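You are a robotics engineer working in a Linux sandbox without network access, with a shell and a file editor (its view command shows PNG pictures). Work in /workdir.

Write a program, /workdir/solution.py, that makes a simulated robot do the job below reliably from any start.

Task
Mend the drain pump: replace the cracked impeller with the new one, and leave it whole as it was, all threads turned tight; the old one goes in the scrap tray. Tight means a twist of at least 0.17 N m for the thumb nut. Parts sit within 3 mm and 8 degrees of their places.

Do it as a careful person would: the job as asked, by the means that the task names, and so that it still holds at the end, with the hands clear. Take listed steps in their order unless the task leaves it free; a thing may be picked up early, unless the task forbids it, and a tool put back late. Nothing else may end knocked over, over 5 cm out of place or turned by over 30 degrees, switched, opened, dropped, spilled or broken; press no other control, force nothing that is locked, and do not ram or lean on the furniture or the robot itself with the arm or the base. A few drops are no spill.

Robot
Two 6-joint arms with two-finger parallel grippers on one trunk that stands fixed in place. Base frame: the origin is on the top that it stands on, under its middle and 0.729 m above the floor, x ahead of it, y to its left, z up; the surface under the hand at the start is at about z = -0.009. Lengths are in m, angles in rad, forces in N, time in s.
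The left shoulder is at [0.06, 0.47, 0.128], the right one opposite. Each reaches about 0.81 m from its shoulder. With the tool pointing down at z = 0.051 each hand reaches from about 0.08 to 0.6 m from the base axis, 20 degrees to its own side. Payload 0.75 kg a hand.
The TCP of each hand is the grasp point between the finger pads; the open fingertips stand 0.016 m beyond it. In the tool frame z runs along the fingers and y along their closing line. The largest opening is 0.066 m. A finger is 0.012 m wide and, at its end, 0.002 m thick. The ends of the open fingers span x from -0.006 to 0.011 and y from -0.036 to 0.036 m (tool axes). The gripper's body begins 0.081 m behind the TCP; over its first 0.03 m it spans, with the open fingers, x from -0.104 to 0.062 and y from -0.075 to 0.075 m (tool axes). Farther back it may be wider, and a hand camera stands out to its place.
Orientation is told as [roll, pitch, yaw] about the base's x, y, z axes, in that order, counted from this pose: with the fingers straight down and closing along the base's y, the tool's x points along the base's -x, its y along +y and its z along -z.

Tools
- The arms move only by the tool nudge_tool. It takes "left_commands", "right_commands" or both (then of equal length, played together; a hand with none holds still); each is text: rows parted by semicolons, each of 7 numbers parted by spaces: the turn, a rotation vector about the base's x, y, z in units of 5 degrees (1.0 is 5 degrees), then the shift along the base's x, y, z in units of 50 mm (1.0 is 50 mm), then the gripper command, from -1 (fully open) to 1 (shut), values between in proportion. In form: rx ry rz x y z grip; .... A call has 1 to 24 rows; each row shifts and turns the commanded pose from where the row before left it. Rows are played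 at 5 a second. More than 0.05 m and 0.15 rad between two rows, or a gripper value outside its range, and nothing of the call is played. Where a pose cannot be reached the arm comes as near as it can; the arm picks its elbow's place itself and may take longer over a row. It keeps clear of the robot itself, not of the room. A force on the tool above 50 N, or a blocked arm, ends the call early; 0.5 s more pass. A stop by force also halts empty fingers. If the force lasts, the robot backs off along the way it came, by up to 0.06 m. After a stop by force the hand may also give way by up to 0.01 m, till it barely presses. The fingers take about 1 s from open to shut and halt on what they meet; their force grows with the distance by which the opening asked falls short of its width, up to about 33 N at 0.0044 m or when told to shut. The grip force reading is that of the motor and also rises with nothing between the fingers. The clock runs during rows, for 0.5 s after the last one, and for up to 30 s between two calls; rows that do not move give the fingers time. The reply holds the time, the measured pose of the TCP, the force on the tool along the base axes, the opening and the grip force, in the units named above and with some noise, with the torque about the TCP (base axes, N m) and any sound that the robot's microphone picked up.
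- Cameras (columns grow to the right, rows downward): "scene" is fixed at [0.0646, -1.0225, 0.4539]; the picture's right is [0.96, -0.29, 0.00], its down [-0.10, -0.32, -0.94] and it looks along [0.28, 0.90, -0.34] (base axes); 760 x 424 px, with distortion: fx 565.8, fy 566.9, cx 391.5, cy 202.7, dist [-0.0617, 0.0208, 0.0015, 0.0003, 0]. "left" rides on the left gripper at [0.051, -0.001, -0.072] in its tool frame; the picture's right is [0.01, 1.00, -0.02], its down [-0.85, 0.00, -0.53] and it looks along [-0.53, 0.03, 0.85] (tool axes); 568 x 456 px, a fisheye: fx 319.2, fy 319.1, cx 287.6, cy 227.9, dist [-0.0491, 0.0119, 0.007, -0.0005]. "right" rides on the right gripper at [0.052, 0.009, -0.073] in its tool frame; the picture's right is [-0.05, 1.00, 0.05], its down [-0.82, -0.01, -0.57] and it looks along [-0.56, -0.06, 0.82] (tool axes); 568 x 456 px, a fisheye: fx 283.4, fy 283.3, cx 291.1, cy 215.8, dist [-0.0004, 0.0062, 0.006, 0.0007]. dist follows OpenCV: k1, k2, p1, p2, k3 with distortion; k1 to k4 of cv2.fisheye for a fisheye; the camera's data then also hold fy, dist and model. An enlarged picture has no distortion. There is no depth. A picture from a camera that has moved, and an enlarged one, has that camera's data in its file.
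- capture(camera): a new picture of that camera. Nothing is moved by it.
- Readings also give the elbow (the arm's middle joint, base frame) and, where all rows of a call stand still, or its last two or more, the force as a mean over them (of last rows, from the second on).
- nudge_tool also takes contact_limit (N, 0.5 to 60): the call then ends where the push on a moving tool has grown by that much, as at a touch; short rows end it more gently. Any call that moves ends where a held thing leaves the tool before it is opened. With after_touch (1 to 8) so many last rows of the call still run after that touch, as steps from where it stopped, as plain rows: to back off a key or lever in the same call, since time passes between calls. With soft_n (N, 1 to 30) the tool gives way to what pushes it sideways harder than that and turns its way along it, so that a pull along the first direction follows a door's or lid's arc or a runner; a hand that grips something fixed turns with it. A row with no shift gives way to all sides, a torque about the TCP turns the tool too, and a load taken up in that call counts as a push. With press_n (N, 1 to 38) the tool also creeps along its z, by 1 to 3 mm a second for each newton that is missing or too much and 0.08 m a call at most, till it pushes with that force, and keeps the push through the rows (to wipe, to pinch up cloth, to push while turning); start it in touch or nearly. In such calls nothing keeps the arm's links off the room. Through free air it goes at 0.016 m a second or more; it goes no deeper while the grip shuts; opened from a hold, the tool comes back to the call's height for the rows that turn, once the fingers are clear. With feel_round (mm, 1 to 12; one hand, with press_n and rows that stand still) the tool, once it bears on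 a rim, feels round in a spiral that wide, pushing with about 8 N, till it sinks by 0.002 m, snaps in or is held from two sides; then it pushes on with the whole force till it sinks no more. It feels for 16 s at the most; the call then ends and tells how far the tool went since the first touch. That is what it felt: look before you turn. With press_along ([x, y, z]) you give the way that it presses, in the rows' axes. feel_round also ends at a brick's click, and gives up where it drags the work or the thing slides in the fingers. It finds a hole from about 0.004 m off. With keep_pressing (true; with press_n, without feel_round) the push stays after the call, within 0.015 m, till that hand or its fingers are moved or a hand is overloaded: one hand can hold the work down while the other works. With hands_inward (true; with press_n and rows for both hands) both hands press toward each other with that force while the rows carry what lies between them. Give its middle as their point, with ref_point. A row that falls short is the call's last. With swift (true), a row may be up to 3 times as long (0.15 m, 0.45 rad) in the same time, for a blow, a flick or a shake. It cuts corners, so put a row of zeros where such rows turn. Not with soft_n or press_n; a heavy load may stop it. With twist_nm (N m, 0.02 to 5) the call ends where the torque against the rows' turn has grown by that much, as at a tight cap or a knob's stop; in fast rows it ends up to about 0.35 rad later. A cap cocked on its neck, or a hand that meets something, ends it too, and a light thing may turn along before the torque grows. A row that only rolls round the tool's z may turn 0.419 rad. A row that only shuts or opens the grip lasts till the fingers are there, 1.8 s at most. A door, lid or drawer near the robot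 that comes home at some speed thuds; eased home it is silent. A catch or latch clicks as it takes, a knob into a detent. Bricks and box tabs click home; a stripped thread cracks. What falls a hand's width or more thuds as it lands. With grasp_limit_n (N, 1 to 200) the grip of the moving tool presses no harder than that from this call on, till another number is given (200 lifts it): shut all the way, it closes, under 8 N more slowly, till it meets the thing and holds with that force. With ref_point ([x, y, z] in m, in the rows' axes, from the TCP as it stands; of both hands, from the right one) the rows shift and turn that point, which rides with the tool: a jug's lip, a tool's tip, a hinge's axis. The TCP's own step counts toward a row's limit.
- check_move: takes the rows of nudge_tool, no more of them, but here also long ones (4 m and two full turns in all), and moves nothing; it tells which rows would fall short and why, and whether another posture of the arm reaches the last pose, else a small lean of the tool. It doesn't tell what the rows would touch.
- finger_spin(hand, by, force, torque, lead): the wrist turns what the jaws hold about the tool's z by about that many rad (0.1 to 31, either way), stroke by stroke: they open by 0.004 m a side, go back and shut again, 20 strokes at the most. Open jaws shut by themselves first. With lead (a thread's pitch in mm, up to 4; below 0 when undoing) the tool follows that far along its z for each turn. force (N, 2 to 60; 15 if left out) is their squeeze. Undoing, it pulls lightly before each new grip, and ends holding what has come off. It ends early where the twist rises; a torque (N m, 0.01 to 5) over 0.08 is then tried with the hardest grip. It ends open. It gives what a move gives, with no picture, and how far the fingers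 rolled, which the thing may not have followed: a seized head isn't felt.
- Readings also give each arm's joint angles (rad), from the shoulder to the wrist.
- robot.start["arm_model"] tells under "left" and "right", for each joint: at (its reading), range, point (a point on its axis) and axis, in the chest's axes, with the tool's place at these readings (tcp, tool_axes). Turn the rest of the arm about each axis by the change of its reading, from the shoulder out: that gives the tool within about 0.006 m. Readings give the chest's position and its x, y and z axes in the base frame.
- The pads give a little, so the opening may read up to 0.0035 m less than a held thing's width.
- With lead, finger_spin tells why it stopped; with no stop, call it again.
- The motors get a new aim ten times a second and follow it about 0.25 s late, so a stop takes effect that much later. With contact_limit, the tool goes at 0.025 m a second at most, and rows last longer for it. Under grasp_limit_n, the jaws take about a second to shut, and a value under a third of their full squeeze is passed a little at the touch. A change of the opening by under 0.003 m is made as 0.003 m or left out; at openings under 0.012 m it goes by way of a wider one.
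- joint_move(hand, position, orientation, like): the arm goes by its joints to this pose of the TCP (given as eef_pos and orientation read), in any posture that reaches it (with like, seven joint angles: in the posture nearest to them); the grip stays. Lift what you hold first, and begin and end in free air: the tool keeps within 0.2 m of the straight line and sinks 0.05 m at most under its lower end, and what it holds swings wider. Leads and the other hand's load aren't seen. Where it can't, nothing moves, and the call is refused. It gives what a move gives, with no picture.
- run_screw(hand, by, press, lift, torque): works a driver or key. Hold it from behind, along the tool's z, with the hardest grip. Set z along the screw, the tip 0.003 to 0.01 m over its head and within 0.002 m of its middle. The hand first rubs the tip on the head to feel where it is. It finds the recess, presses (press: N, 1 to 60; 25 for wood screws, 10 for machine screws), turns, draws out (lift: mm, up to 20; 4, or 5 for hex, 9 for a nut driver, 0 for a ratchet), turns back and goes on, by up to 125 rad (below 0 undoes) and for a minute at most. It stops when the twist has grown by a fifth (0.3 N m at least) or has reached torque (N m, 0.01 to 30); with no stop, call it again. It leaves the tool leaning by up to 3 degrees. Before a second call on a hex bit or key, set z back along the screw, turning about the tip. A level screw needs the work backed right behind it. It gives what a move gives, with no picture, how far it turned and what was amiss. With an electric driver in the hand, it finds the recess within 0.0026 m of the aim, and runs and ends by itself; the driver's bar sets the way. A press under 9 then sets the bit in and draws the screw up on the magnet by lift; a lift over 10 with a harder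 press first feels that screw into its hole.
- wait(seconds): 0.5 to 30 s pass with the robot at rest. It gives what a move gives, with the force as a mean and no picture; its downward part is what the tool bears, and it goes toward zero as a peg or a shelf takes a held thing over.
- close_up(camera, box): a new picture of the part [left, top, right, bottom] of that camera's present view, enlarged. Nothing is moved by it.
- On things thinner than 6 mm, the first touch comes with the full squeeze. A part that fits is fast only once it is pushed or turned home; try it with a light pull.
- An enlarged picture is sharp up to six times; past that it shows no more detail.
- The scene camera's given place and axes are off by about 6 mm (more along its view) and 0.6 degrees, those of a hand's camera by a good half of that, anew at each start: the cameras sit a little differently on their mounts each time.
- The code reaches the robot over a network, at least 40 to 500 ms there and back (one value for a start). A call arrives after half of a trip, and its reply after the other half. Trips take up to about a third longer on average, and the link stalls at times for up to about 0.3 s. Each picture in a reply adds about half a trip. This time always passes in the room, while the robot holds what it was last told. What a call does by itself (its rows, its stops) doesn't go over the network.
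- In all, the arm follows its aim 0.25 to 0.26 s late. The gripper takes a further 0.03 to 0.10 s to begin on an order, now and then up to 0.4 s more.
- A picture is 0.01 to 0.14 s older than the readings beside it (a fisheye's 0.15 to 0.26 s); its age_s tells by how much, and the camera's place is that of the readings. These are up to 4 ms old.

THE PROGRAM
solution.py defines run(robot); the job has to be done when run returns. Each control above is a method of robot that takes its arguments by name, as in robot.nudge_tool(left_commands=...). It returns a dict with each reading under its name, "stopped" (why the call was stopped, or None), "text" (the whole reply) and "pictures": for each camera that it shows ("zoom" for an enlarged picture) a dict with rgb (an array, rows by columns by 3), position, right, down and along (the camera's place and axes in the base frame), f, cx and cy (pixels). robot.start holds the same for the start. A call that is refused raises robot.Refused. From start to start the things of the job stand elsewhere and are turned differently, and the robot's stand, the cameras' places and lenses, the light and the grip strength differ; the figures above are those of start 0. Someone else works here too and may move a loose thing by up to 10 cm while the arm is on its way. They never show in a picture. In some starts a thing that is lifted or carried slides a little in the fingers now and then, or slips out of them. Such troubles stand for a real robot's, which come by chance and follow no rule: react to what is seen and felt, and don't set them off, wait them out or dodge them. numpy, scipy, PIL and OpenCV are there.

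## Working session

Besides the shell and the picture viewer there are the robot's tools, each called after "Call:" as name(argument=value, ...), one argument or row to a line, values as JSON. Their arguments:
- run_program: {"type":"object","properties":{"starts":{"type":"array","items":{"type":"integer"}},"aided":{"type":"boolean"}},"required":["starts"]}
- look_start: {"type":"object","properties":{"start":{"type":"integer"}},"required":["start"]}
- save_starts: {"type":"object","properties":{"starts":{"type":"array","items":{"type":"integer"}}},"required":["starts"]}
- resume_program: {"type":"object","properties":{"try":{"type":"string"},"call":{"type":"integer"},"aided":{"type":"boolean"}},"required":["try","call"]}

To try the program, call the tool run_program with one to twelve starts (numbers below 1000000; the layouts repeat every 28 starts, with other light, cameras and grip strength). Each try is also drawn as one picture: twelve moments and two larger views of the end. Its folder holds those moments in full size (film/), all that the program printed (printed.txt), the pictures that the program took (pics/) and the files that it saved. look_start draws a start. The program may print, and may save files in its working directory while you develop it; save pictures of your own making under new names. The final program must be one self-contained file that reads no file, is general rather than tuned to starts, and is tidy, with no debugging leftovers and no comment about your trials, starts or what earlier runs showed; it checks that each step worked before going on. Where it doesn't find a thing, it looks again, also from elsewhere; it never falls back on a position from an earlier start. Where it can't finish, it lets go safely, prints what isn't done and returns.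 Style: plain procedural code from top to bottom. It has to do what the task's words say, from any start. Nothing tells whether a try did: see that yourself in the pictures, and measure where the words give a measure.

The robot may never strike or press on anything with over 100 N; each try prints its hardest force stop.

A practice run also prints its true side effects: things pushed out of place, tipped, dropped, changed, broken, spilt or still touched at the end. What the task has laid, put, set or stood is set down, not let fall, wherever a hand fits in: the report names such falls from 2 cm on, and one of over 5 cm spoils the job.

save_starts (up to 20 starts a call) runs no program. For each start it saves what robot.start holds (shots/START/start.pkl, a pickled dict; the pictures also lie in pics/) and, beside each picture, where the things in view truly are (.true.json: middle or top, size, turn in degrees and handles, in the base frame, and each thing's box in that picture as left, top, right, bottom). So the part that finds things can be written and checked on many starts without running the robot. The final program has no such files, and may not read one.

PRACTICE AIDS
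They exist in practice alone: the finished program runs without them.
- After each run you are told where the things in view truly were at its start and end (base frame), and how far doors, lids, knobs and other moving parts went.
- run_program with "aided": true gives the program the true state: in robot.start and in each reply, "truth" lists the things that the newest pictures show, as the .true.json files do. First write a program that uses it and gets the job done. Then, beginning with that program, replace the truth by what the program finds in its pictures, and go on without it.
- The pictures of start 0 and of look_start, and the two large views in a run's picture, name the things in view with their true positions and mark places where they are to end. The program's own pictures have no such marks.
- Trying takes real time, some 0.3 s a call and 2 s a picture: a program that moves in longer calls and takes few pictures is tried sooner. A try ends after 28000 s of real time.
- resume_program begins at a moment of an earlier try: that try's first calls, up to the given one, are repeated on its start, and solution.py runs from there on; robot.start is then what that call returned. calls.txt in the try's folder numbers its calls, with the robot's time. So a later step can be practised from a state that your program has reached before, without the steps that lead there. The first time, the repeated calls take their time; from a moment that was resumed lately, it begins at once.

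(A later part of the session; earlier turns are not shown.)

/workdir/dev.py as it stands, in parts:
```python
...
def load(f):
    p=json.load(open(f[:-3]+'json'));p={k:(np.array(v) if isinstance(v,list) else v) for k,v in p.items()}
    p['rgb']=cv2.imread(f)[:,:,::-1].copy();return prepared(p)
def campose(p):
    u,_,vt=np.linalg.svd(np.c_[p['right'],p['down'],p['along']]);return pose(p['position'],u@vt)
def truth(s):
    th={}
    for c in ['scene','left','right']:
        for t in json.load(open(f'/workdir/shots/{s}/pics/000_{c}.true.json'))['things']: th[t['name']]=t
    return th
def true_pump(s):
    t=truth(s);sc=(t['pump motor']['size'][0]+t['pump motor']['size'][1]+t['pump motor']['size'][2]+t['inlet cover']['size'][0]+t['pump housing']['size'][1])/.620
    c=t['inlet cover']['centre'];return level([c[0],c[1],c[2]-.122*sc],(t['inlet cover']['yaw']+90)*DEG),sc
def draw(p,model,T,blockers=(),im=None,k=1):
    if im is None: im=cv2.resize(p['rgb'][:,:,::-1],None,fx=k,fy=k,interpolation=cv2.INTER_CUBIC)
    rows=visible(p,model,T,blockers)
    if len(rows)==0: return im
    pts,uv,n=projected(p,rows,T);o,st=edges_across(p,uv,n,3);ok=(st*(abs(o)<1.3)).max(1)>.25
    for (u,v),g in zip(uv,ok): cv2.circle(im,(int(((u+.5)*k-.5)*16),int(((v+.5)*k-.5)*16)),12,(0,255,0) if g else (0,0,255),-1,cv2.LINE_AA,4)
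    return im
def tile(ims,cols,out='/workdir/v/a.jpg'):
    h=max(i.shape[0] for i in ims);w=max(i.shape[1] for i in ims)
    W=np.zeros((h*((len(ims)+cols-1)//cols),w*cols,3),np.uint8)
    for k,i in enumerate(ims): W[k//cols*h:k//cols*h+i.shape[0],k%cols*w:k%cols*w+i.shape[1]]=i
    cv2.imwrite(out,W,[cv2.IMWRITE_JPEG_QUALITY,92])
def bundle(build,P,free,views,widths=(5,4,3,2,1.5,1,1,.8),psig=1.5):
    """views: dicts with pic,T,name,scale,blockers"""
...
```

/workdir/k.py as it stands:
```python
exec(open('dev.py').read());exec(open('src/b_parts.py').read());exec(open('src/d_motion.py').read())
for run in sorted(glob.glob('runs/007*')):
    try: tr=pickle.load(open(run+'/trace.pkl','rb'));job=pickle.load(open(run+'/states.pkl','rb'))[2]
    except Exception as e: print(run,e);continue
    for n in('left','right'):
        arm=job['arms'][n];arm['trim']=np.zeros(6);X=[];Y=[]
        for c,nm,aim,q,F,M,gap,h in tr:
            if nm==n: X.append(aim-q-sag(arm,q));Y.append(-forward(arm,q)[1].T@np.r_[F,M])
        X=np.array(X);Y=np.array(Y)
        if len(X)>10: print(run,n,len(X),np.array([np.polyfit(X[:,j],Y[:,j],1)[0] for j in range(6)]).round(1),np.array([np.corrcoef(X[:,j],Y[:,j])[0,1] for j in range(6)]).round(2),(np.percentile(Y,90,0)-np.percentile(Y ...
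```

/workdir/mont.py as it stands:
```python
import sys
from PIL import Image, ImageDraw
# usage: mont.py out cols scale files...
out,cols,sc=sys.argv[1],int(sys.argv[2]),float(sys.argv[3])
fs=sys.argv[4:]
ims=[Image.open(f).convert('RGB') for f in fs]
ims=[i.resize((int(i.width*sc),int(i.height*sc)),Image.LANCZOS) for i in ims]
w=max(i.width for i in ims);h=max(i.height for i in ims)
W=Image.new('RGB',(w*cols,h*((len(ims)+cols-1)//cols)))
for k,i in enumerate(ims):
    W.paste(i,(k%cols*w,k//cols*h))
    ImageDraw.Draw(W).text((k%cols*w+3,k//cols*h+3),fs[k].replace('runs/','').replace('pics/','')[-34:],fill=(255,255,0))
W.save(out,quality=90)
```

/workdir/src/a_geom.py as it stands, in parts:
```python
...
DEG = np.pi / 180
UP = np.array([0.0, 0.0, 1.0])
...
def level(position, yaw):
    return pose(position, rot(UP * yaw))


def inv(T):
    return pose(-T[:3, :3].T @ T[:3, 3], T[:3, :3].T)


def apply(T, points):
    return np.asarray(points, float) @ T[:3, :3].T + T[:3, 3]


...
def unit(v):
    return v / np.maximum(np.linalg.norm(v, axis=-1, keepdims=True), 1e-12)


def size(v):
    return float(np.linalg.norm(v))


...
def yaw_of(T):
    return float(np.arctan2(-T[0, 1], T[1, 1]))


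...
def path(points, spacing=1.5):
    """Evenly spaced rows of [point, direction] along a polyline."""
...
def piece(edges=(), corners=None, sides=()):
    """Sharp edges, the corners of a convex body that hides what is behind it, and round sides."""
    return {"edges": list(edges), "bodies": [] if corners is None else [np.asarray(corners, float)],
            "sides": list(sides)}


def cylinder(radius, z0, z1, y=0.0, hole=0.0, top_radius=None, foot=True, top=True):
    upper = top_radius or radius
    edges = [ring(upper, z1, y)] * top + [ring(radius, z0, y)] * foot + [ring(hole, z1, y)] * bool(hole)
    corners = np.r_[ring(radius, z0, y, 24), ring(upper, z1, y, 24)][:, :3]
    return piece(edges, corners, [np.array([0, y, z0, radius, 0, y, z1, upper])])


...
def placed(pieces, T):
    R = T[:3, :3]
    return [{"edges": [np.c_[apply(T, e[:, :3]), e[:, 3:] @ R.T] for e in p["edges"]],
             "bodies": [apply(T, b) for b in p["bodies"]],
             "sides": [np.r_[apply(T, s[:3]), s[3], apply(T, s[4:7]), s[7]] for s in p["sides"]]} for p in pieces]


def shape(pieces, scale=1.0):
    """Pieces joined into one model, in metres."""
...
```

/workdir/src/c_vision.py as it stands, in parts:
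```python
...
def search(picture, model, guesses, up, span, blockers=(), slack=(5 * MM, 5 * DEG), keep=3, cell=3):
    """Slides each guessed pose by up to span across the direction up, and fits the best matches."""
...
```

```bash
cd /workdir && grep -v "saw\|pump motor\|settle" runs/012_start27/log.txt | cut -c1-170
```

```text
[51]   * set right tip [ -0.6 -55.1 116.2] lean [-0.1  0.1] F [-0.1 -0.6  0.3] M [ 0.05 -0.04  0.03] gap 0.0336 lead [ 5.  8.  9. -0.  2.  5.]
[52]   * back right tip [  3.6 -53.7 114.1] lean [ 0.1 -0.1] F [4.3 7.3 4.5] M [ 0.03 -0.01 -0.15] gap 0.0333 lead [14. -5. 23.  5.  0. -5.]
[57]   * set right tip [ -1.6 -53.9 116.8] lean [-0.1 -0.1] F [-1.3 -2.7  0.5] M [ 0.05 -0.06 -0.04] gap 0.0336 lead [-5.  7.  5.  1. -0.  3.]
[58]    learn right True chi 0.4 pump [ 0.2655 -0.0093  0.0105  0.0363] scale 0.9967 [-25.  -1.  -0.  63. -10. -26.]
[58]    NUT [0.08 0.1  1.04] in tool [ 3.53 -0.5  17.77]
[58]    TRUE thumb nut [0.26, 0.041, 0.133] -88.0 0 [0.125, 0.14] [0.025, 0.025, 0.016]
[58]    TRUE thumb nut [0.264, -0.063, 0.133] -127.0 0 [0.125, 0.141] [0.025, 0.025, 0.016]
[59]   * shut 3.6 right tip [ -2.7 -54.1 116.6] lean [-0.2  0.1] F [0.2 0.  1.3] M [-0.09  0.02  0.05] gap 0.0243 lead [-5.  7.  4. -3.  2.  4.]
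[60]   * roll right tip [  1.7 -53.1 114.4] lean [-0.8 -0.5] F [1.3 2.9 5.1] M [-0.05  0.09  0.09] gap 0.023 lead [ -5.  -6.  19.  -6. -13.  11.]
[61]   * roll right tip [  1.3 -53.3 114.3] lean [-0.6 -0.1] F [0.6 3.4 5.8] M [-0.04  0.1   0.05] gap 0.023 lead [-5. -2. 12. -6. -4. 10.]
[62]   * roll right tip [  0.7 -53.6 114.2] lean [-0.6 -0. ] F [-0.4  0.4  0.8] M [0.08 0.02 0.07] gap 0.023 lead [-5. -1. 11. -7. -2.  7.]
[63]   * roll right tip [  0.3 -53.7 114.3] lean [-0.7 -0.1] F [0.1 2.4 1.4] M [ 0.17 -0.02  0.13] gap 0.023 lead [-4. -3. 14. -8. -6.  9.]
[64]   * roll right tip [  0.  -53.7 114.2] lean [-0.7 -0.1] F [0.8 1.7 2.8] M [ 0.07 -0.04  0.11] gap 0.023 lead [-3. -4. 15. -8. -5. 11.]
[65]   * roll right tip [ -0.3 -53.6 114.3] lean [-0.5 -0.2] F [0.9 3.1 1.7] M [ 0.06 -0.05  0.12] gap 0.023 lead [-4. -4. 15. -5. -5. 14.]
[66]    learn right True chi 0.4 pump [ 0.2654 -0.0095  0.0105  0.0364] scale 0.9967 [-25.  -1.  -0.  64. -10. -25.]
[66]    NUT [ 0.01 -0.45 -0.78] in tool [ 0.96  0.24 17.16]
[66]    TRUE thumb nut [0.26, 0.041, 0.133] -88.0 0 [0.125, 0.14] [0.025, 0.025, 0.016]
[66]    TRUE thumb nut [0.264, -0.063, 0.133] -73.0 0 [0.125, 0.141] [0.025, 0.025, 0.016]
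[70]   * set right tip [ -2.4 -50.8 115.9] lean [ 0.  -0.4] F [ 2.7  3.1 -0.3] M [-0.05  0.05  0.06] gap 0.0339 lead [  5. -16.   6.  -1.  -3.   4.]
[70] CHECKPOINT nearly real 84 s
[71]   * shut 1.9 right tip [ -2.6 -50.4 116.7] lean [-0.  -0.3] F [3.2 3.1 0. ] M [-0.01 -0.02  0.05] gap 0.0246 lead [  5. -15.   7.  -2.  -3.   4.]
[72]   * roll right tip [ -2.6 -49.3 116.7] lean [ 0.2 -0. ] F [2.4 4.7 0.8] M [-0.05  0.04  0.09] gap 0.0246 lead [  3. -12.   3.  -1.   3.   8.]
[73]   * roll right tip [ -3.9 -47.6 116.5] lean [0.1 0.2] F [ 1.3  4.4 -3.3] M [ 0.   -0.05  0.1 ] gap 0.0246 lead [ -0. -11.  -0.  -4.   8.  11.]
[74] STOPPED stopped in row 2 (right hand): the held thing left the tool; the commanded pose is now the measured one
[74] TEXT ['stopped in row 2 (right hand): the held thing left the tool; the commanded pose is now the measured one']
[74]   * roll right tip [ -2.3 -47.5 117. ] lean [0.6 0.2] F [0.6 1.1 0.2] M [-0.04  0.06  0.  ] gap 0.0234 lead [ -0. -11.  -0.  -2.   1.   5.]
[75]   * roll right tip [ -1.5 -47.1 117.1] lean [0.6 0.4] F [0.3 0.3 0.1] M [ 0.02 -0.11  0.13] gap 0.0237 lead [  0. -10.  -1.  -3.   3.  21.]
[76]    learn right True chi 0.8 pump [ 0.2654 -0.0095  0.0105  0.0284] scale 0.9968 [-25.  -1.  -0.  64. -10. -26.]
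[76]    NUT [-0.06  0.18 -0.51] in tool [ 4.92  0.21 19.68]
[76]    TRUE thumb nut [0.26, 0.04, 0.133] -88.0 0 [0.125, 0.14] [0.025, 0.025, 0.016]
[76]    TRUE thumb nut [0.263, -0.064, 0.133] -90.0 0 [0.125, 0.141] [0.025, 0.025, 0.016]
[77]   * shut 27.2 right tip [ -1.  -47.1 117.1] lean [0.7 0.4] F [-0.2 -0.7 -0.2] M [0.07 0.02 0.11] gap 0.023 lead [ 0. -9. -3. -2.  5. 11.]
[78]   * roll right tip [ -0.9 -47.1 117.1] lean [0.6 0.4] F [ 1.  -0.6 -0.7] M [0.1  0.17 0.13] gap 0.023 lead [ 1. -9. -2. -3.  5. 16.]
[79]   * roll right tip [ -0.9 -47.1 117.1] lean [0.7 0.4] F [ 0.7 -0.3 -0.3] M [ 0.11 -0.08  0.18] gap 0.023 lead [-0. -9. -2. -1.  4. 17.]
[80]   * roll right tip [ -0.8 -47.2 117.1] lean [0.6 0.4] F [ 1.4 -1.4 -0.4] M [-0.08 -0.24  0.17] gap 0.023 lead [ 1. -9. -3. -3.  5. 18.]
[81]   * roll right tip [ -0.6 -47.1 117.1] lean [0.6 0.4] F [-1.2 -2.1  0.4] M [ 0.15 -0.1   0.21] gap 0.023 lead [ 1. -9. -3. -3.  5. 15.]
[82]   * roll right tip [ -0.6 -47.2 117.1] lean [0.6 0.4] F [1.8 1.2 0.2] M [-0.1  -0.26  0.17] gap 0.023 lead [ 1. -9. -3. -3.  5. 24.]
[83]    learn right True chi 0.1 pump [ 0.2653 -0.0099  0.0105  0.0249] scale 0.9968 [-25.  -1.  -0.  63. -10. -26.]
[83]    NUT [-0.11  0.29 -0.52] in tool [ 4.88  0.3  19.71]
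[83]    TRUE thumb nut [0.26, 0.04, 0.133] -88.0 0 [0.125, 0.14] [0.025, 0.025, 0.016]
[83]    TRUE thumb nut [0.263, -0.064, 0.133] -99.0 0 [0.125, 0.14] [0.025, 0.025, 0.016]
[84]   * roll right tip [ -0.2 -46.8 117.2] lean [0.6 0.5] F [ 1.3 -0.5 -0.2] M [ 0.12 -0.02  0.22] gap 0.023 lead [ 1. -8. -4. -4.  6. 21.]
[85]   * roll right tip [ -0.4 -47.1 117.2] lean [0.5 0.4] F [1.1 1.  0.4] M [-0.08 -0.24  0.28] gap 0.023 lead [ 1. -8. -4. -4.  4. 27.]
[86]   * roll right tip [ -0.2 -47.1 117.2] lean [0.6 0.5] F [ 0.7  1.4 -0.1] M [-0.12 -0.26  0.24] gap 0.023 lead [ 1. -7. -6. -3.  6. 27.]
[87]   * roll right tip [ -0.1 -47.1 117.3] lean [0.5 0.5] F [-0.2 -1.9 -0.6] M [-0.04 -0.27  0.28] gap 0.023 lead [ 1. -7. -6. -4.  6. 31.]
[88]   * roll right tip [ -0.  -47.2 117.3] lean [0.5 0.5] F [-0.1 -0.6  0. ] M [-0.14 -0.26  0.33] gap 0.023 lead [ 2. -7. -6. -5.  6. 30.]
[89]    learn right True chi 0.5 pump [ 0.2649 -0.0104  0.0105  0.0206] scale 0.9968 [-25.  -1.  -0.  63. -10. -26.]
[89]    NUT [ 0.01  0.14 -0.07] in tool [ 5.09  0.31 19.37]
[89]    TRUE thumb nut [0.26, 0.039, 0.133] -88.0 0 [0.125, 0.14] [0.025, 0.025, 0.016]
[89]    TRUE thumb nut [0.263, -0.064, 0.132] -107.0 0 [0.125, 0.14] [0.025, 0.025, 0.016]
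[90]   * roll right tip [  0.6 -46.8 117.3] lean [0.4 0.5] F [-1.1 -3.6 -1.3] M [ 0.06 -0.18  0.34] gap 0.023 lead [ 2. -8. -4. -5.  4. 27.]
[91]   * roll right tip [  0.7 -46.9 117.2] lean [0.5 0.5] F [-0.1 -2.  -0.5] M [-0.05 -0.22  0.34] gap 0.023 lead [ 1. -7. -6. -4.  6. 30.]
[92]   * roll right tip [  0.8 -46.8 117.2] lean [0.4 0.5] F [ 1.  -0.7  0.6] M [-0.06 -0.25  0.41] gap 0.023 lead [ 2. -7. -5. -6.  5. 33.]
[93]   * roll right tip [  0.9 -46.9 117.2] lean [0.4 0.5] F [0.9 0.3 0. ] M [-0.13 -0.04  0.4 ] gap 0.023 lead [ 2. -7. -5. -5.  6. 29.]
[94]   * roll right tip [  1.1 -46.9 117.1] lean [0.5 0.5] F [ 0.6 -0.5  0.3] M [-0.14 -0.09  0.41] gap 0.023 lead [ 1. -7. -6. -4.  7. 34.]
[95]    learn right True chi 1.5 pump [ 0.2647 -0.0104  0.0105  0.0173] scale 0.9968 [-25.  -1.  -0.  64. -10. -25.]
[95]    NUT [ 0.13  0.06 -0.09] in tool [ 5.16  0.24 19.3 ]
[95]    TRUE thumb nut [0.26, 0.039, 0.133] -89.0 0 [0.125, 0.14] [0.025, 0.025, 0.016]
[95]    TRUE thumb nut [0.262, -0.064, 0.132] -116.0 0 [0.125, 0.14] [0.025, 0.025, 0.016]
[96]   * roll right tip [  1.4 -46.9 117.2] lean [0.5 0.4] F [ 0.5 -1.8  0.1] M [-0.17 -0.1   0.43] gap 0.023 lead [ 1. -8. -5. -4.  5. 34.]
[97]   * roll right tip [  1.4 -46.9 117.2] lean [0.5 0.5] F [0.9 0.2 0.4] M [-0.15  0.    0.43] gap 0.023 lead [ 2. -6. -7. -5.  7. 29.]
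[98]   * roll right tip [  1.4 -46.9 117.2] lean [0.5 0.5] F [1.5 1.4 2.4] M [-0.16 -0.05  0.41] gap 0.023 lead [ 1. -7. -6. -4.  7. 34.]
[99]   * roll right tip [  1.7 -46.8 117. ] lean [0.6 0.6] F [1.5 1.1 5.3] M [-0.22 -0.05  0.44] gap 0.023 lead [ 1. -6. -8. -4. 10. 30.]
[100]   * roll right tip [  1.  -46.8 117.2] lean [0.3 0.5] F [-1.6 -4.6 -0.2] M [ 0.02 -0.13  0.42] gap 0.023 lead [ 1. -8. -4. -8.  4. 35.]
[101]    learn right True chi 1.7 pump [ 0.2643 -0.01    0.0105  0.004 ] scale 0.9968 [-25.  -1.  -0.  64. -10. -25.]
[101]    NUT [ 0.12 -0.22 -0.01] in tool [ 5.49  0.1  19.26]
[101]    TRUE thumb nut [0.261, 0.039, 0.133] -90.0 0 [0.125, 0.14] [0.025, 0.025, 0.016]
[101]    TRUE thumb nut [0.261, -0.064, 0.132] -121.0 0 [0.125, 0.14] [0.025, 0.025, 0.016]
[101] CHECKPOINT end real 195 s
```

```bash
cd /workdir && sed -i "s#runs/007\*#runs/01[02]*#" k.py && python3 k.py; sed -i "s#runs/01\[02\]\*#runs/008*#; s/if nm==n:/if nm==n and c<33:/; s/len(X)>10/len(X)>5/" k.py && python3 k.py; cat > t.py <<'EOF'
exec(open('dev.py').read())
for s in range(28):
    t=truth(s);P,sc=true_pump(s);lf=t['leaflet'];Lf=level(lf['centre'],lf['yaw']*DEG)
    out=[]
    for side in(1,-1):
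        n=apply(P,[0,.052*sc*side,0]);q=apply(inv(Lf),n)[:2];d=np.linalg.norm(np.maximum(abs(q)-np.array(lf['size'][:2])/2,0))
        out+=[d,size(n[:2]-(.06,.47*side))]
    print(s,np.round(out,3),P[:2,3].round(3),'L->pump %.3f'%size(P[:2,3]-(.06,.47)),lf['size'],lf['yaw'],t['pump repair board']['centre'],t['pump repair board']['size'],t['pump repair board']['yaw']+90,round(yaw_of(P)/DEG))
EOF
python3 t.py
```

```text
runs/010_start27 right 84 [ 25.4  35.1 107.3   8.2  61.6   6.6] [0.36 0.51 0.45 0.14 0.4  0.75] [0.29  0.71  0.995 0.155 0.635 0.07 ]
runs/012_start27 right 49 [ 42.1  36.4  80.8   9.9 -47.   13. ] [ 0.63  0.32  0.73  0.15 -0.44  0.96] [0.405 0.74  1.065 0.265 0.63  0.22 ]
runs/008_start27 left 6 [ 14.6 -15.3 111.7 -33.  -27.3   5.5] [ 0.56 -0.82  0.97 -0.64 -0.06  0.77] [0.145 0.22  1.595 0.125 1.075 0.055]
runs/008_start27 right 13 [ 18.3  23.5 101.8  -0.5  15.6   7.3] [ 0.4   0.33  0.73 -0.02  0.11  0.89] [0.24  0.73  1.175 0.13  0.725 0.065]
runs/008_start8 left 6 [ 13.9 -35.  103.5 -45.7  43.1  11.2] [ 0.25 -0.47  0.62 -0.62  0.29  0.95] [0.29  0.645 1.505 0.1   0.855 0.085]
runs/008_start8 right 13 [ 13.7  18.5 110.3   6.8 -37.3   5.4] [ 0.3   0.44  0.89  0.12 -0.25  0.79] [0.365 0.49  1.4   0.215 0.875 0.055]
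0 [0.247 0.5   0.18  0.443] [ 0.27  -0.037] L->pump 0.549 [0.42, 0.193, 0.265] -84.0 [0.267, -0.044, -0.003] [0.652, 0.266, 0.012] 8.0 11
1 [0.26  0.425 0.194 0.495] [0.242 0.035] L->pump 0.472 [0.42, 0.193, 0.265] -77.0 [0.246, 0.02, -0.001] [0.643, 0.259, 0.011] 13.0 9
2 [0.27  0.477 0.186 0.447] [ 0.243 -0.022] L->pump 0.525 [0.42, 0.193, 0.265] -86.0 [0.243, -0.042, -0.002] [0.652, 0.269, 0.012] 4.0 16
3 [0.265 0.514 0.191 0.418] [ 0.264 -0.056] L->pump 0.564 [0.42, 0.193, 0.265] -91.0 [0.265, -0.072, -0.002] [0.618, 0.274, 0.011] 1.0 5
4 [0.218 0.545 0.188 0.4  ] [ 0.272 -0.078] L->pump 0.588 [0.42, 0.193, 0.265] -85.0 [0.272, -0.054, 0.002] [0.628, 0.259, 0.011] 6.0 -8
5 [0.269 0.462 0.183 0.467] [ 0.251 -0.005] L->pump 0.512 [0.42, 0.193, 0.265] -84.0 [0.256, -0.02, 0.004] [0.613, 0.273, 0.011] 6.0 19
6 [0.263 0.46  0.199 0.48 ] [0.272 0.008] L->pump 0.508 [0.42, 0.193, 0.265] -76.0 [0.28, -0.007, -0.004] [0.623, 0.264, 0.012] 14.0 7
7 [0.245 0.5   0.194 0.397] [ 0.217 -0.051] L->pump 0.544 [0.42, 0.193, 0.265] -91.0 [0.22, -0.04, 0.004] [0.636, 0.27, 0.011] -1.0 -12
8 [0.28  0.482 0.2   0.436] [ 0.243 -0.026] L->pump 0.529 [0.42, 0.193, 0.265] -94.0 [0.235, -0.043, 0.001] [0.617, 0.268, 0.011] -2.0 3
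9 [0.244 0.468 0.17  0.442] [ 0.233 -0.02 ] L->pump 0.520 [0.42, 0.193, 0.265] -75.0 [0.211, -0.003, 0.003] [0.614, 0.274, 0.011] 15.0 16
10 [0.243 0.479 0.191 0.479] [ 0.29  -0.003] L->pump 0.526 [0.42, 0.193, 0.265] -75.0 [0.295, -0.014, 0.003] [0.656, 0.265, 0.012] 15.0 7
11 [0.253 0.477 0.179 0.414] [ 0.211 -0.034] L->pump 0.526 [0.42, 0.193, 0.265] -89.0 [0.204, -0.025, -0.004] [0.644, 0.275, 0.011] 0.0 2
12 [0.259 0.459 0.188 0.447] [ 0.232 -0.007] L->pump 0.507 [0.42, 0.193, 0.265] -85.0 [0.234, -0.018, 0.003] [0.625, 0.277, 0.012] 5.0 2
13 [0.25  0.448 0.183 0.482] [0.254 0.015] L->pump 0.495 [0.42, 0.193, 0.265] -77.0 [0.249, 0.005, -0.001] [0.638, 0.267, 0.012] 13.0 10
14 [0.251 0.482 0.188 0.428] [ 0.23  -0.029] L->pump 0.527 [0.42, 0.193, 0.265] -84.0 [0.223, -0.033, 0.004] [0.619, 0.265, 0.012] 6.0 -1
15 [0.272 0.418 0.191 0.484] [0.218 0.029] L->pump 0.468 [0.42, 0.193, 0.265] -79.0 [0.22, 0.012, -0.003] [0.633, 0.279, 0.012] 12.0 20
16 [0.237 0.437 0.168 0.463] [0.222 0.011] L->pump 0.487 [0.42, 0.193, 0.265] -78.0 [0.208, 0.014, -0.003] [0.652, 0.267, 0.012] 12.0 9
17 [0.265 0.512 0.183 0.379] [ 0.209 -0.07 ] L->pump 0.560 [0.42, 0.193, 0.265] -94.0 [0.2, -0.055, 0.004] [0.629, 0.268, 0.011] -5.0 -2
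18 [0.26  0.487 0.184 0.426] [ 0.238 -0.035] L->pump 0.535 [0.42, 0.193, 0.265] -84.0 [0.226, -0.031, -0.002] [0.659, 0.266, 0.012] 6.0 5
19 [0.255 0.515 0.171 0.407] [ 0.248 -0.064] L->pump 0.566 [0.42, 0.193, 0.265] -88.0 [0.25, -0.051, 0.006] [0.611, 0.269, 0.012] 0.0 12
20 [0.252 0.45  0.193 0.453] [0.223 0.003] L->pump 0.495 [0.42, 0.193, 0.265] -84.0 [0.223, -0.008, 0.005] [0.615, 0.259, 0.012] 6.0 -3
21 [0.256 0.477 0.185 0.471] [ 0.279 -0.01 ] L->pump 0.528 [0.42, 0.193, 0.265] -77.0 [0.279, -0.01, -0.003] [0.649, 0.27, 0.012] 14.0 14
22 [0.265 0.466 0.192 0.441] [ 0.231 -0.013] L->pump 0.512 [0.42, 0.193, 0.265] -89.0 [0.223, -0.03, -0.001] [0.648, 0.262, 0.012] 0.0 -2
23 [0.275 0.426 0.19  0.475] [0.217 0.019] L->pump 0.478 [0.42, 0.193, 0.265] -80.0 [0.224, 0.002, -0.003] [0.633, 0.276, 0.011] 10.0 21
24 [0.269 0.429 0.195 0.501] [0.256 0.037] L->pump 0.475 [0.42, 0.193, 0.265] -77.0 [0.248, 0.041, 0.002] [0.652, 0.263, 0.012] 10.0 7
25 [0.245 0.485 0.176 0.429] [ 0.238 -0.034] L->pump 0.535 [0.42, 0.193, 0.265] -84.0 [0.241, -0.022, -0.004] [0.657, 0.262, 0.011] 6.0 9
26 [0.258 0.472 0.182 0.43 ] [ 0.222 -0.023] L->pump 0.519 [0.42, 0.193, 0.265] -87.0 [0.207, -0.031, -0.002] [0.624, 0.269, 0.011] 2.0 2
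27 [0.272 0.474 0.194 0.454] [ 0.261 -0.012] L->pump 0.522 [0.42, 0.193, 0.265] -89.0 [0.26, -0.022, 0.005] [0.638, 0.26, 0.011] 0.0 2
```

```bash
cd /workdir && ls runs/006_start3/pics/*.png | tr '\n' ' '; python3 mont.py v/a.jpg 3 0.9 runs/006_start{3,8,18,27}/pics/003_zoom.png runs/004_start{5,10}/pics/001_zoom.png
```

```text
runs/006_start3/pics/000_left.png runs/006_start3/pics/000_right.png runs/006_start3/pics/000_scene.png runs/006_start3/pics/001_zoom.png runs/006_start3/pics/002_zoom.png runs/006_start3/pics/003_zoom.png runs/006_start3/pics/006_right.png runs/006_start3/pics/007_zoom.png runs/006_start3/pics/009_right.png runs/006_start3/pics/011_zoom.png runs/006_start3/pics/013_right.png runs/006_start3/pics/014_zoom.png runs/006_start3/pics/016_right.png runs/006_start3/pics/017_zoom.png runs/006_start3/pics/019_right.png runs/006_start3/pics/020_zoom.png runs/006_start3/pics/023_right.png runs/006_start3/pics/024_zoom.png runs/006_start3/pics/026_right.png runs/006_start3/pics/027_zoom.png runs/006_start3/pics/030_right.png runs/006_start3/pics/031_zoom.png runs/006_start3/pics/033_right.png runs/006_start3/pics/034_zoom.png 
```

View /workdir/v/a.jpg

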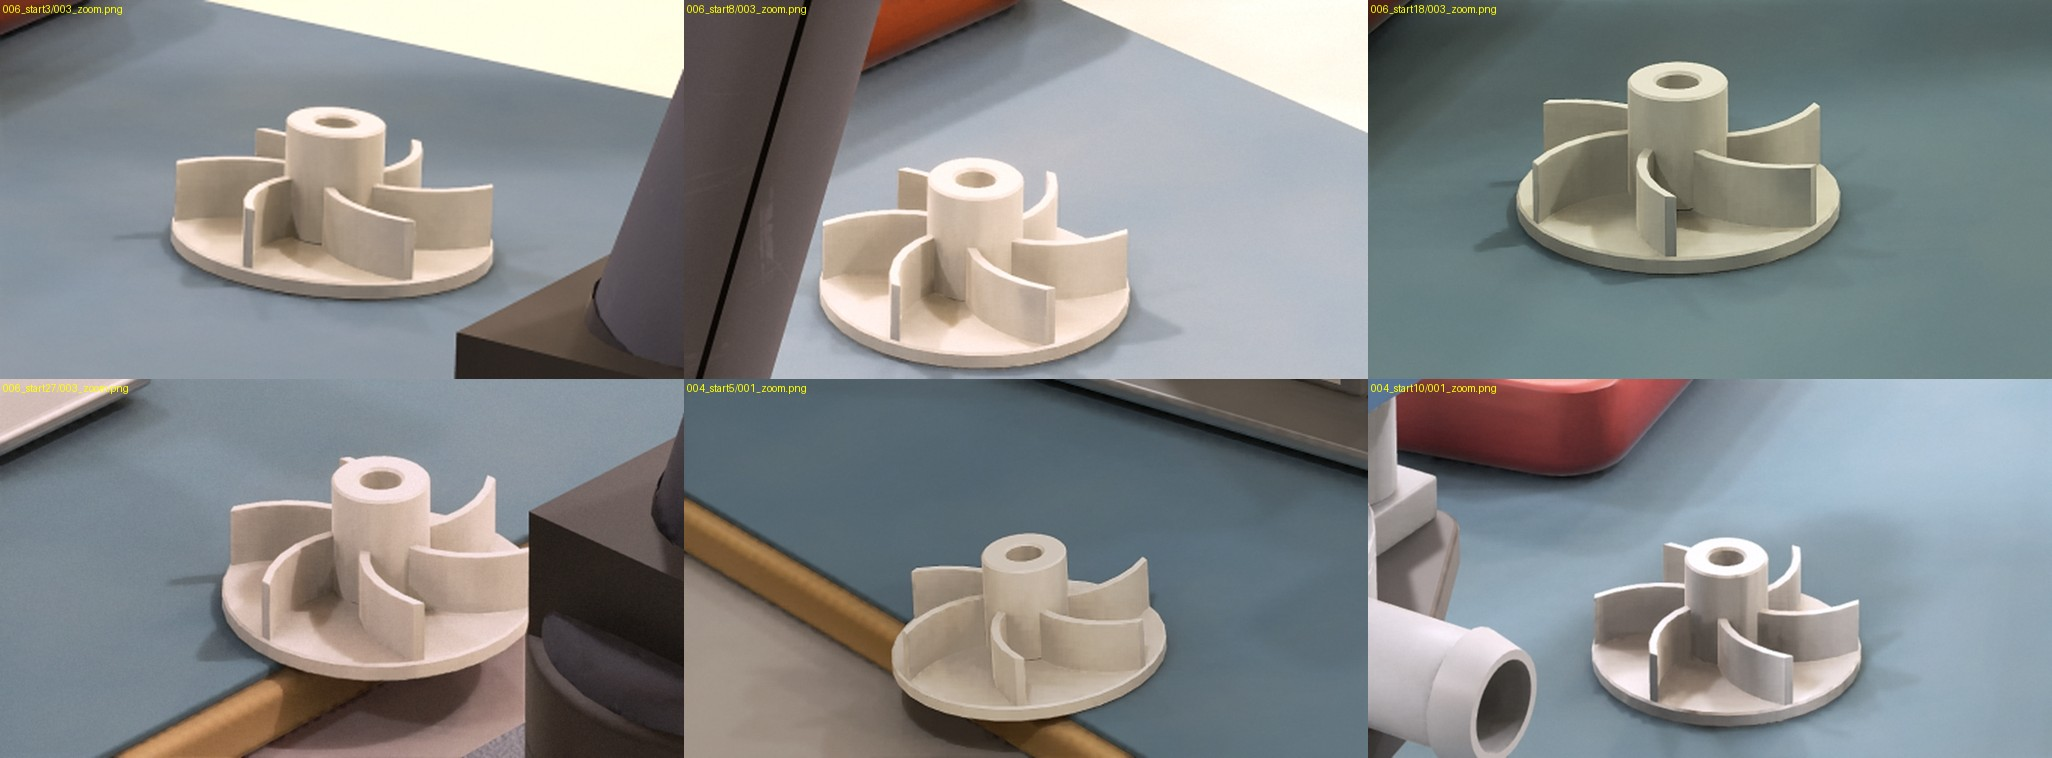

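```bash
cd /workdir && cat > imp.py <<'EOF'
exec(open('dev.py').read())
def vane(p):
    t=np.linspace(0,1,9);r=p.r0+(p.r1-p.r0)*t;a=(p.a*t+p.b*t*(1-t))/20
    mid=np.c_[r*np.cos(a),r*np.sin(a),p.z0+(p.z1-p.z0)*t]
    out=unit(np.cross(np.gradient(mid,axis=0),UP))*p.th
    tops=[mid+out,mid-out];feet=[np.c_[x[:,:2],np.full(9,p.dz)] for x in tops]
    edges=[path(x,1.8) for x in tops]+[path([x[-1],f[-1]],1.8) for x,f in zip(tops,feet)]+[path(x,3.5) for x in feet]
    return [piece(edges)]+[piece(corners=np.vstack([x[k:k+3:2] for x in tops+feet])) for k in (0,2,4,6)]
def build(P):
    p=type('p',(),P)
    return dict(imp=[cylinder(p.R,0,p.dz),cylinder(p.hr,p.dz,p.H,hole=p.hh,foot=False)]+[q for k in range(6) for q in placed(vane(p),level((0,0,0),k*np.pi/3))])
P=dict(R=25,dz=2.2,hr=7.6,H=22,hh=3.3,r0=7.6,r1=24.3,a=14,b=0,z0=14,z1=11,th=.7)
if __name__=='__main__':
    views=[]
    for f,s in [(f'runs/006_start{s}/pics/003_zoom.png',s) for s in(3,8,18,27)]+[(f'runs/004_start{s}/pics/001_zoom.png',s) for s in(5,10)]:
        p=load(f);t=truth(s)['new impeller'];sc=true_pump(s)[1];V=inv(campose(p));print(t['size'],sc)
        best=[]
        for a in(-14,14):
            m=shape(build(dict(P,a=a))['imp'],sc)
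            fs=search(p,m,[V@level(np.array(t['centre'])-(0,0,.011),y*DEG) for y in range(0,60,4)],V[:3,2],.03,cell=6,slack=(.01,.03));best.append(fs[0]);print(a,fs[0]['score'])
        views.append(dict(pic=p,T=best[1]['pose'],name='imp',scale=sc))
    bundle(build,P,[k for k in P if k!='R'],views,widths=(8,6,5,4,3,3,2,2,1.5,1,1))
    tile([draw(v['pic'],shape(build(P)['imp'],v['scale']),v['T']) for v in views],3)
EOF
python3 imp.py
```

```text
[0.052, 0.049, 0.022] 1.0
-14 0.47341789941734685
14 0.46696590758211126
[0.049, 0.047, 0.021] 0.9467741935483871
-14 0.3555156751146134
14 0.47082041011399095
[0.05, 0.048, 0.021] 0.9677419354838709
-14 0.39677205344368466
14 0.47747409391592976
[0.052, 0.049, 0.022] 1.0
-14 0.43760042965383456
14 0.503048839680734
[0.049, 0.047, 0.021] 0.9532258064516128
-14 0.41296909524704195
14 0.5272908891326209
[0.05, 0.048, 0.021] 0.9677419354838709
-14 0.4350183707568355
14 0.5011611918786603
dz=2.11(0.03) hr=7.76(0.03) H=20.45(0.05) hh=3.14(0.04) r0=6.54(0.64) r1=24.60(0.04) a=13.04(0.48) b=-0.55(0.46) z0=11.57(0.05) z1=11.68(0.05) th=0.05(0.02)
```

View /workdir/v/a.jpg

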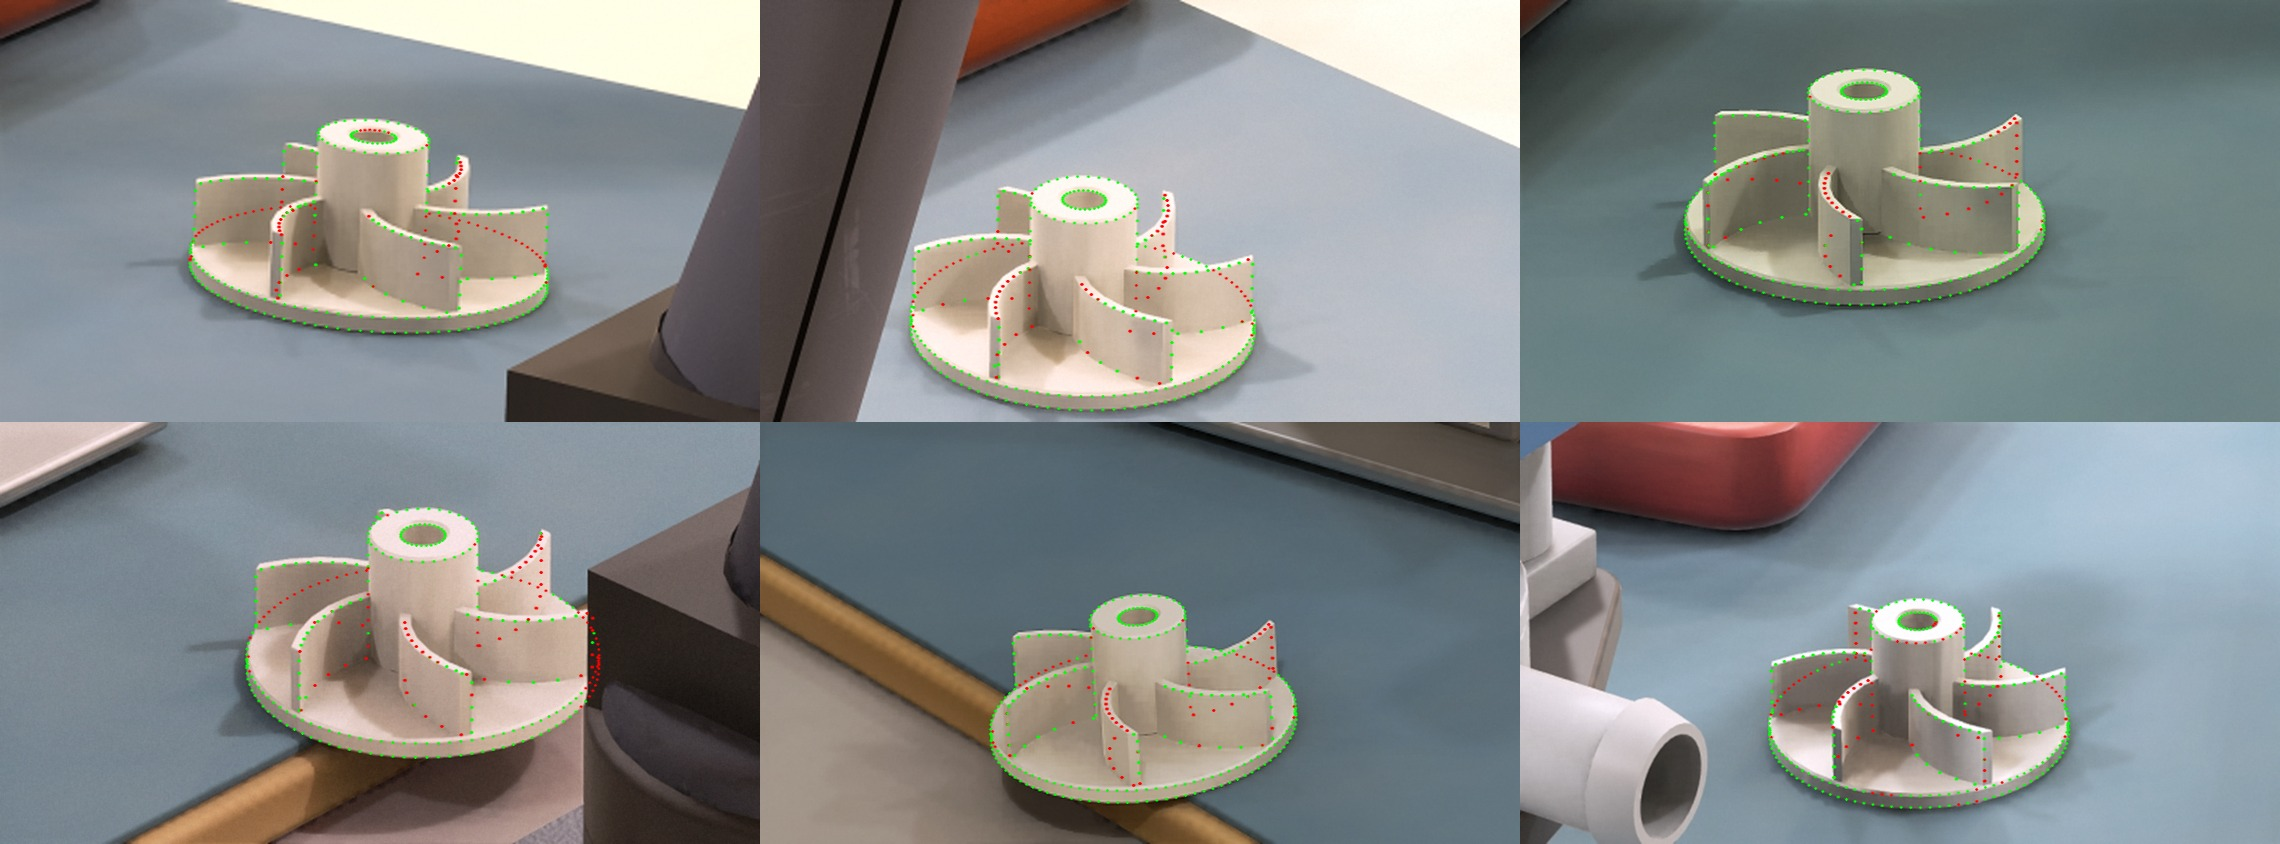

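```bash
cd /workdir && sed -i 's/^P=dict(R=25.*/P=dict(R=26,dz=2.2,hr=8,H=21.5,hh=3.3,r0=7.6,r1=25.5,a=13,b=0,z0=12,z1=12,th=.7)/; s/bundle(build,P,\[k for k in P if k!=.R.\],views,widths=.*/bundle(build,P,[k for k in P if k not in("R","th","r0")],views,widths=(6,4,3,2,1.5));bundle(build,P,[k for k in P if k not in("R","r0")],views,widths=(1.5,1,1,.8))/; s/for a in(-14,14)/for a in(13,13)/' imp.py && python3 imp.py | tail -2; python3 - <<'EOF'
import json
for s in (0,3,8,27):
    for t in json.load(open(f'/workdir/shots/{s}/pics/000_scene.true.json'))['things']:
        if 'scrap' in t['name'] or 'impeller' in t['name']: print(s,t)
EOF
python3 mont.py v/b.jpg 3 0.9 shots/{0,3,8,27,11,17}/pics/000_right.png
```

```text
dz=2.23(0.05) hr=8.06(0.04) H=21.20(0.07) hh=3.26(0.06) r1=25.72(0.06) a=12.21(0.19) b=0.48(0.46) z0=12.48(0.07) z1=12.49(0.07)
dz=2.21(0.03) hr=8.07(0.02) H=21.24(0.04) hh=3.26(0.03) r1=25.85(0.03) a=12.16(0.11) b=0.48(0.27) z0=12.53(0.04) z1=12.53(0.04) th=0.79(0.01)
0 {'name': 'new impeller', 'centre': [0.29, -0.18, 0.013], 'size': [0.05, 0.047, 0.021], 'yaw': 11.0, 'tilt': 0, 'foot_top_z': [0.002, 0.023], 'box': [355, 263, 385, 282]}
0 {'name': 'scrap', 'top': [0.377, -0.286, 0.006], 'size': [0.124, 0.094], 'yaw': 91.0}
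0 {'name': 'scrap tray', 'centre': [0.377, -0.286, 0.013], 'size': [0.13, 0.1, 0.022], 'yaw': 91.0, 'tilt': 0, 'foot_top_z': [0.002, 0.024], 'box': [399, 265, 484, 321]}
3 {'name': 'new impeller', 'centre': [0.194, -0.264, 0.014], 'size': [0.052, 0.049, 0.022], 'yaw': -67.0, 'tilt': 0, 'foot_top_z': [0.003, 0.025], 'box': [476, 291, 499, 305]}
3 {'name': 'scrap', 'top': [0.344, -0.309, 0.007], 'size': [0.124, 0.094], 'yaw': 90.0}
3 {'name': 'scrap tray', 'centre': [0.344, -0.309, 0.014], 'size': [0.13, 0.1, 0.022], 'yaw': 90.0, 'tilt': 0, 'foot_top_z': [0.003, 0.025], 'box': [425, 269, 472, 293]}
8 {'name': 'new impeller', 'centre': [0.17, -0.252, 0.018], 'size': [0.049, 0.047, 0.021], 'yaw': -171.0, 'tilt': 0, 'foot_top_z': [0.007, 0.028], 'box': [398, 329, 428, 350]}
8 {'name': 'scrap', 'top': [0.289, -0.284, 0.011], 'size': [0.124, 0.094], 'yaw': 92.0}
8 {'name': 'scrap tray', 'centre': [0.289, -0.284, 0.018], 'size': [0.13, 0.1, 0.022], 'yaw': 92.0, 'tilt': 0, 'foot_top_z': [0.007, 0.029], 'box': [336, 291, 421, 332]}
27 {'name': 'new impeller', 'centre': [0.136, -0.065, 0.022], 'size': [0.052, 0.049, 0.022], 'yaw': -6.0, 'tilt': 0, 'foot_top_z': [0.011, 0.033], 'box': [357, 332, 392, 357]}
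27 {'name': 'scrap', 'top': [0.301, -0.246, 0.015], 'size': [0.124, 0.094], 'yaw': 90.0}
27 {'name': 'scrap tray', 'centre': [0.301, -0.246, 0.022], 'size': [0.13, 0.1, 0.022], 'yaw': 90.0, 'tilt': 0, 'foot_top_z': [0.011, 0.033], 'box': [338, 257, 421, 297]}
```

View /workdir/v/b.jpg

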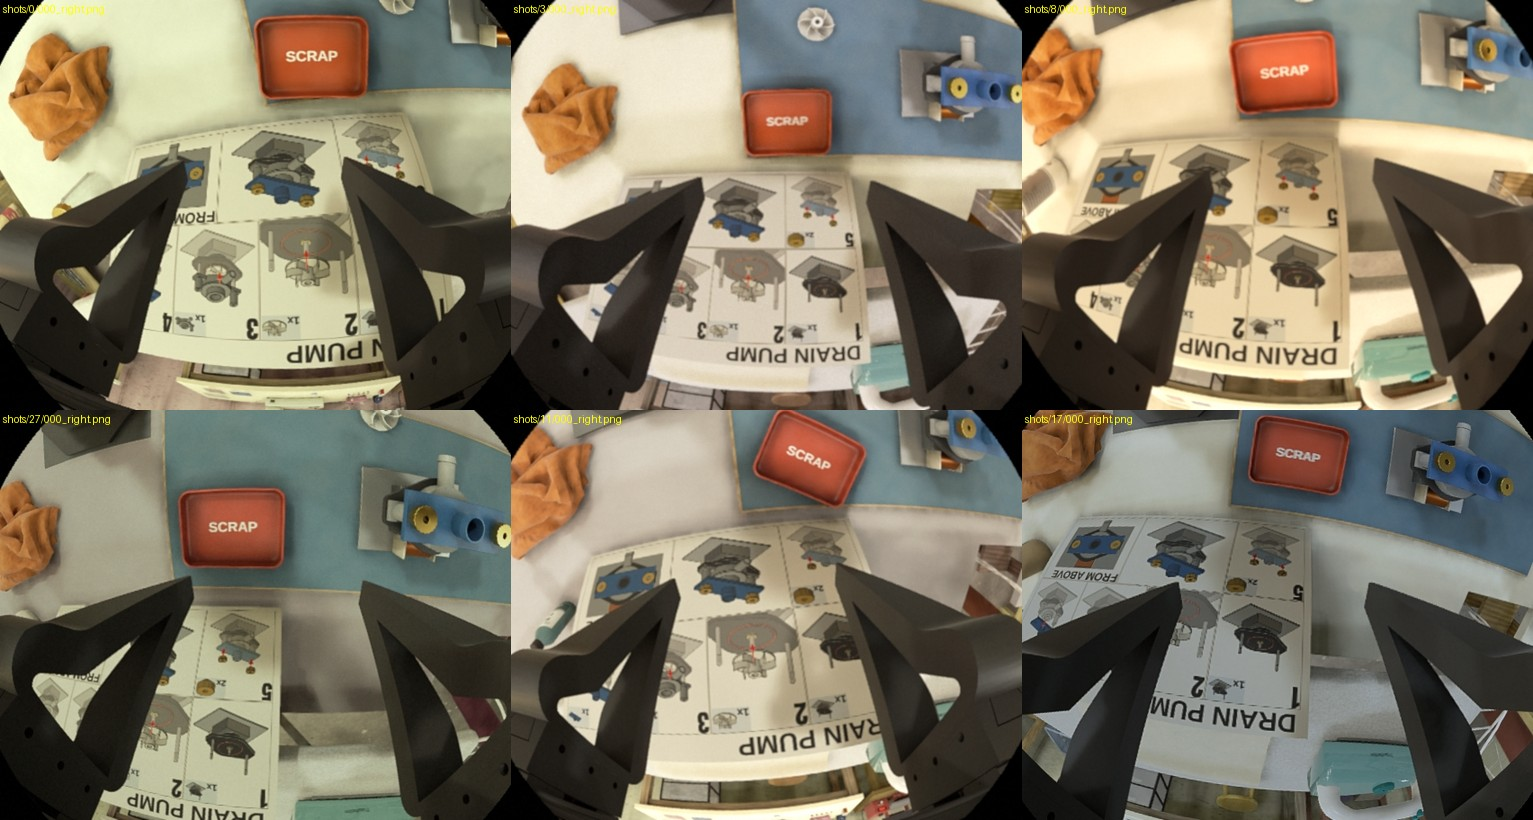

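```bash
cd /workdir && ls runs/012_start27/*.jpg | tr '\n' ' '; python3 - <<'EOF'
import cv2,glob,numpy as np
fs=sorted(glob.glob('/workdir/runs/012_start27/*nut.jpg'))[:3]+sorted(glob.glob('/workdir/runs/010_start27/*nut.jpg'))[11:14]
ims=[cv2.imread(f) for f in fs]
cv2.imwrite('/workdir/v/a.jpg',np.vstack([np.hstack(ims[:3]),np.hstack(ims[3:])]))
EOF
```

```text
runs/012_start27/d0058_001_pump.jpg runs/012_start27/d0058_002_nut.jpg runs/012_start27/d0066_003_pump.jpg runs/012_start27/d0066_004_nut.jpg runs/012_start27/d0076_005_pump.jpg runs/012_start27/d0076_006_nut.jpg runs/012_start27/d0083_007_pump.jpg runs/012_start27/d0083_008_nut.jpg runs/012_start27/d0089_009_pump.jpg runs/012_start27/d0089_010_nut.jpg runs/012_start27/d0095_011_pump.jpg runs/012_start27/d0095_012_nut.jpg runs/012_start27/d0101_013_pump.jpg runs/012_start27/d0101_014_nut.jpg 
```

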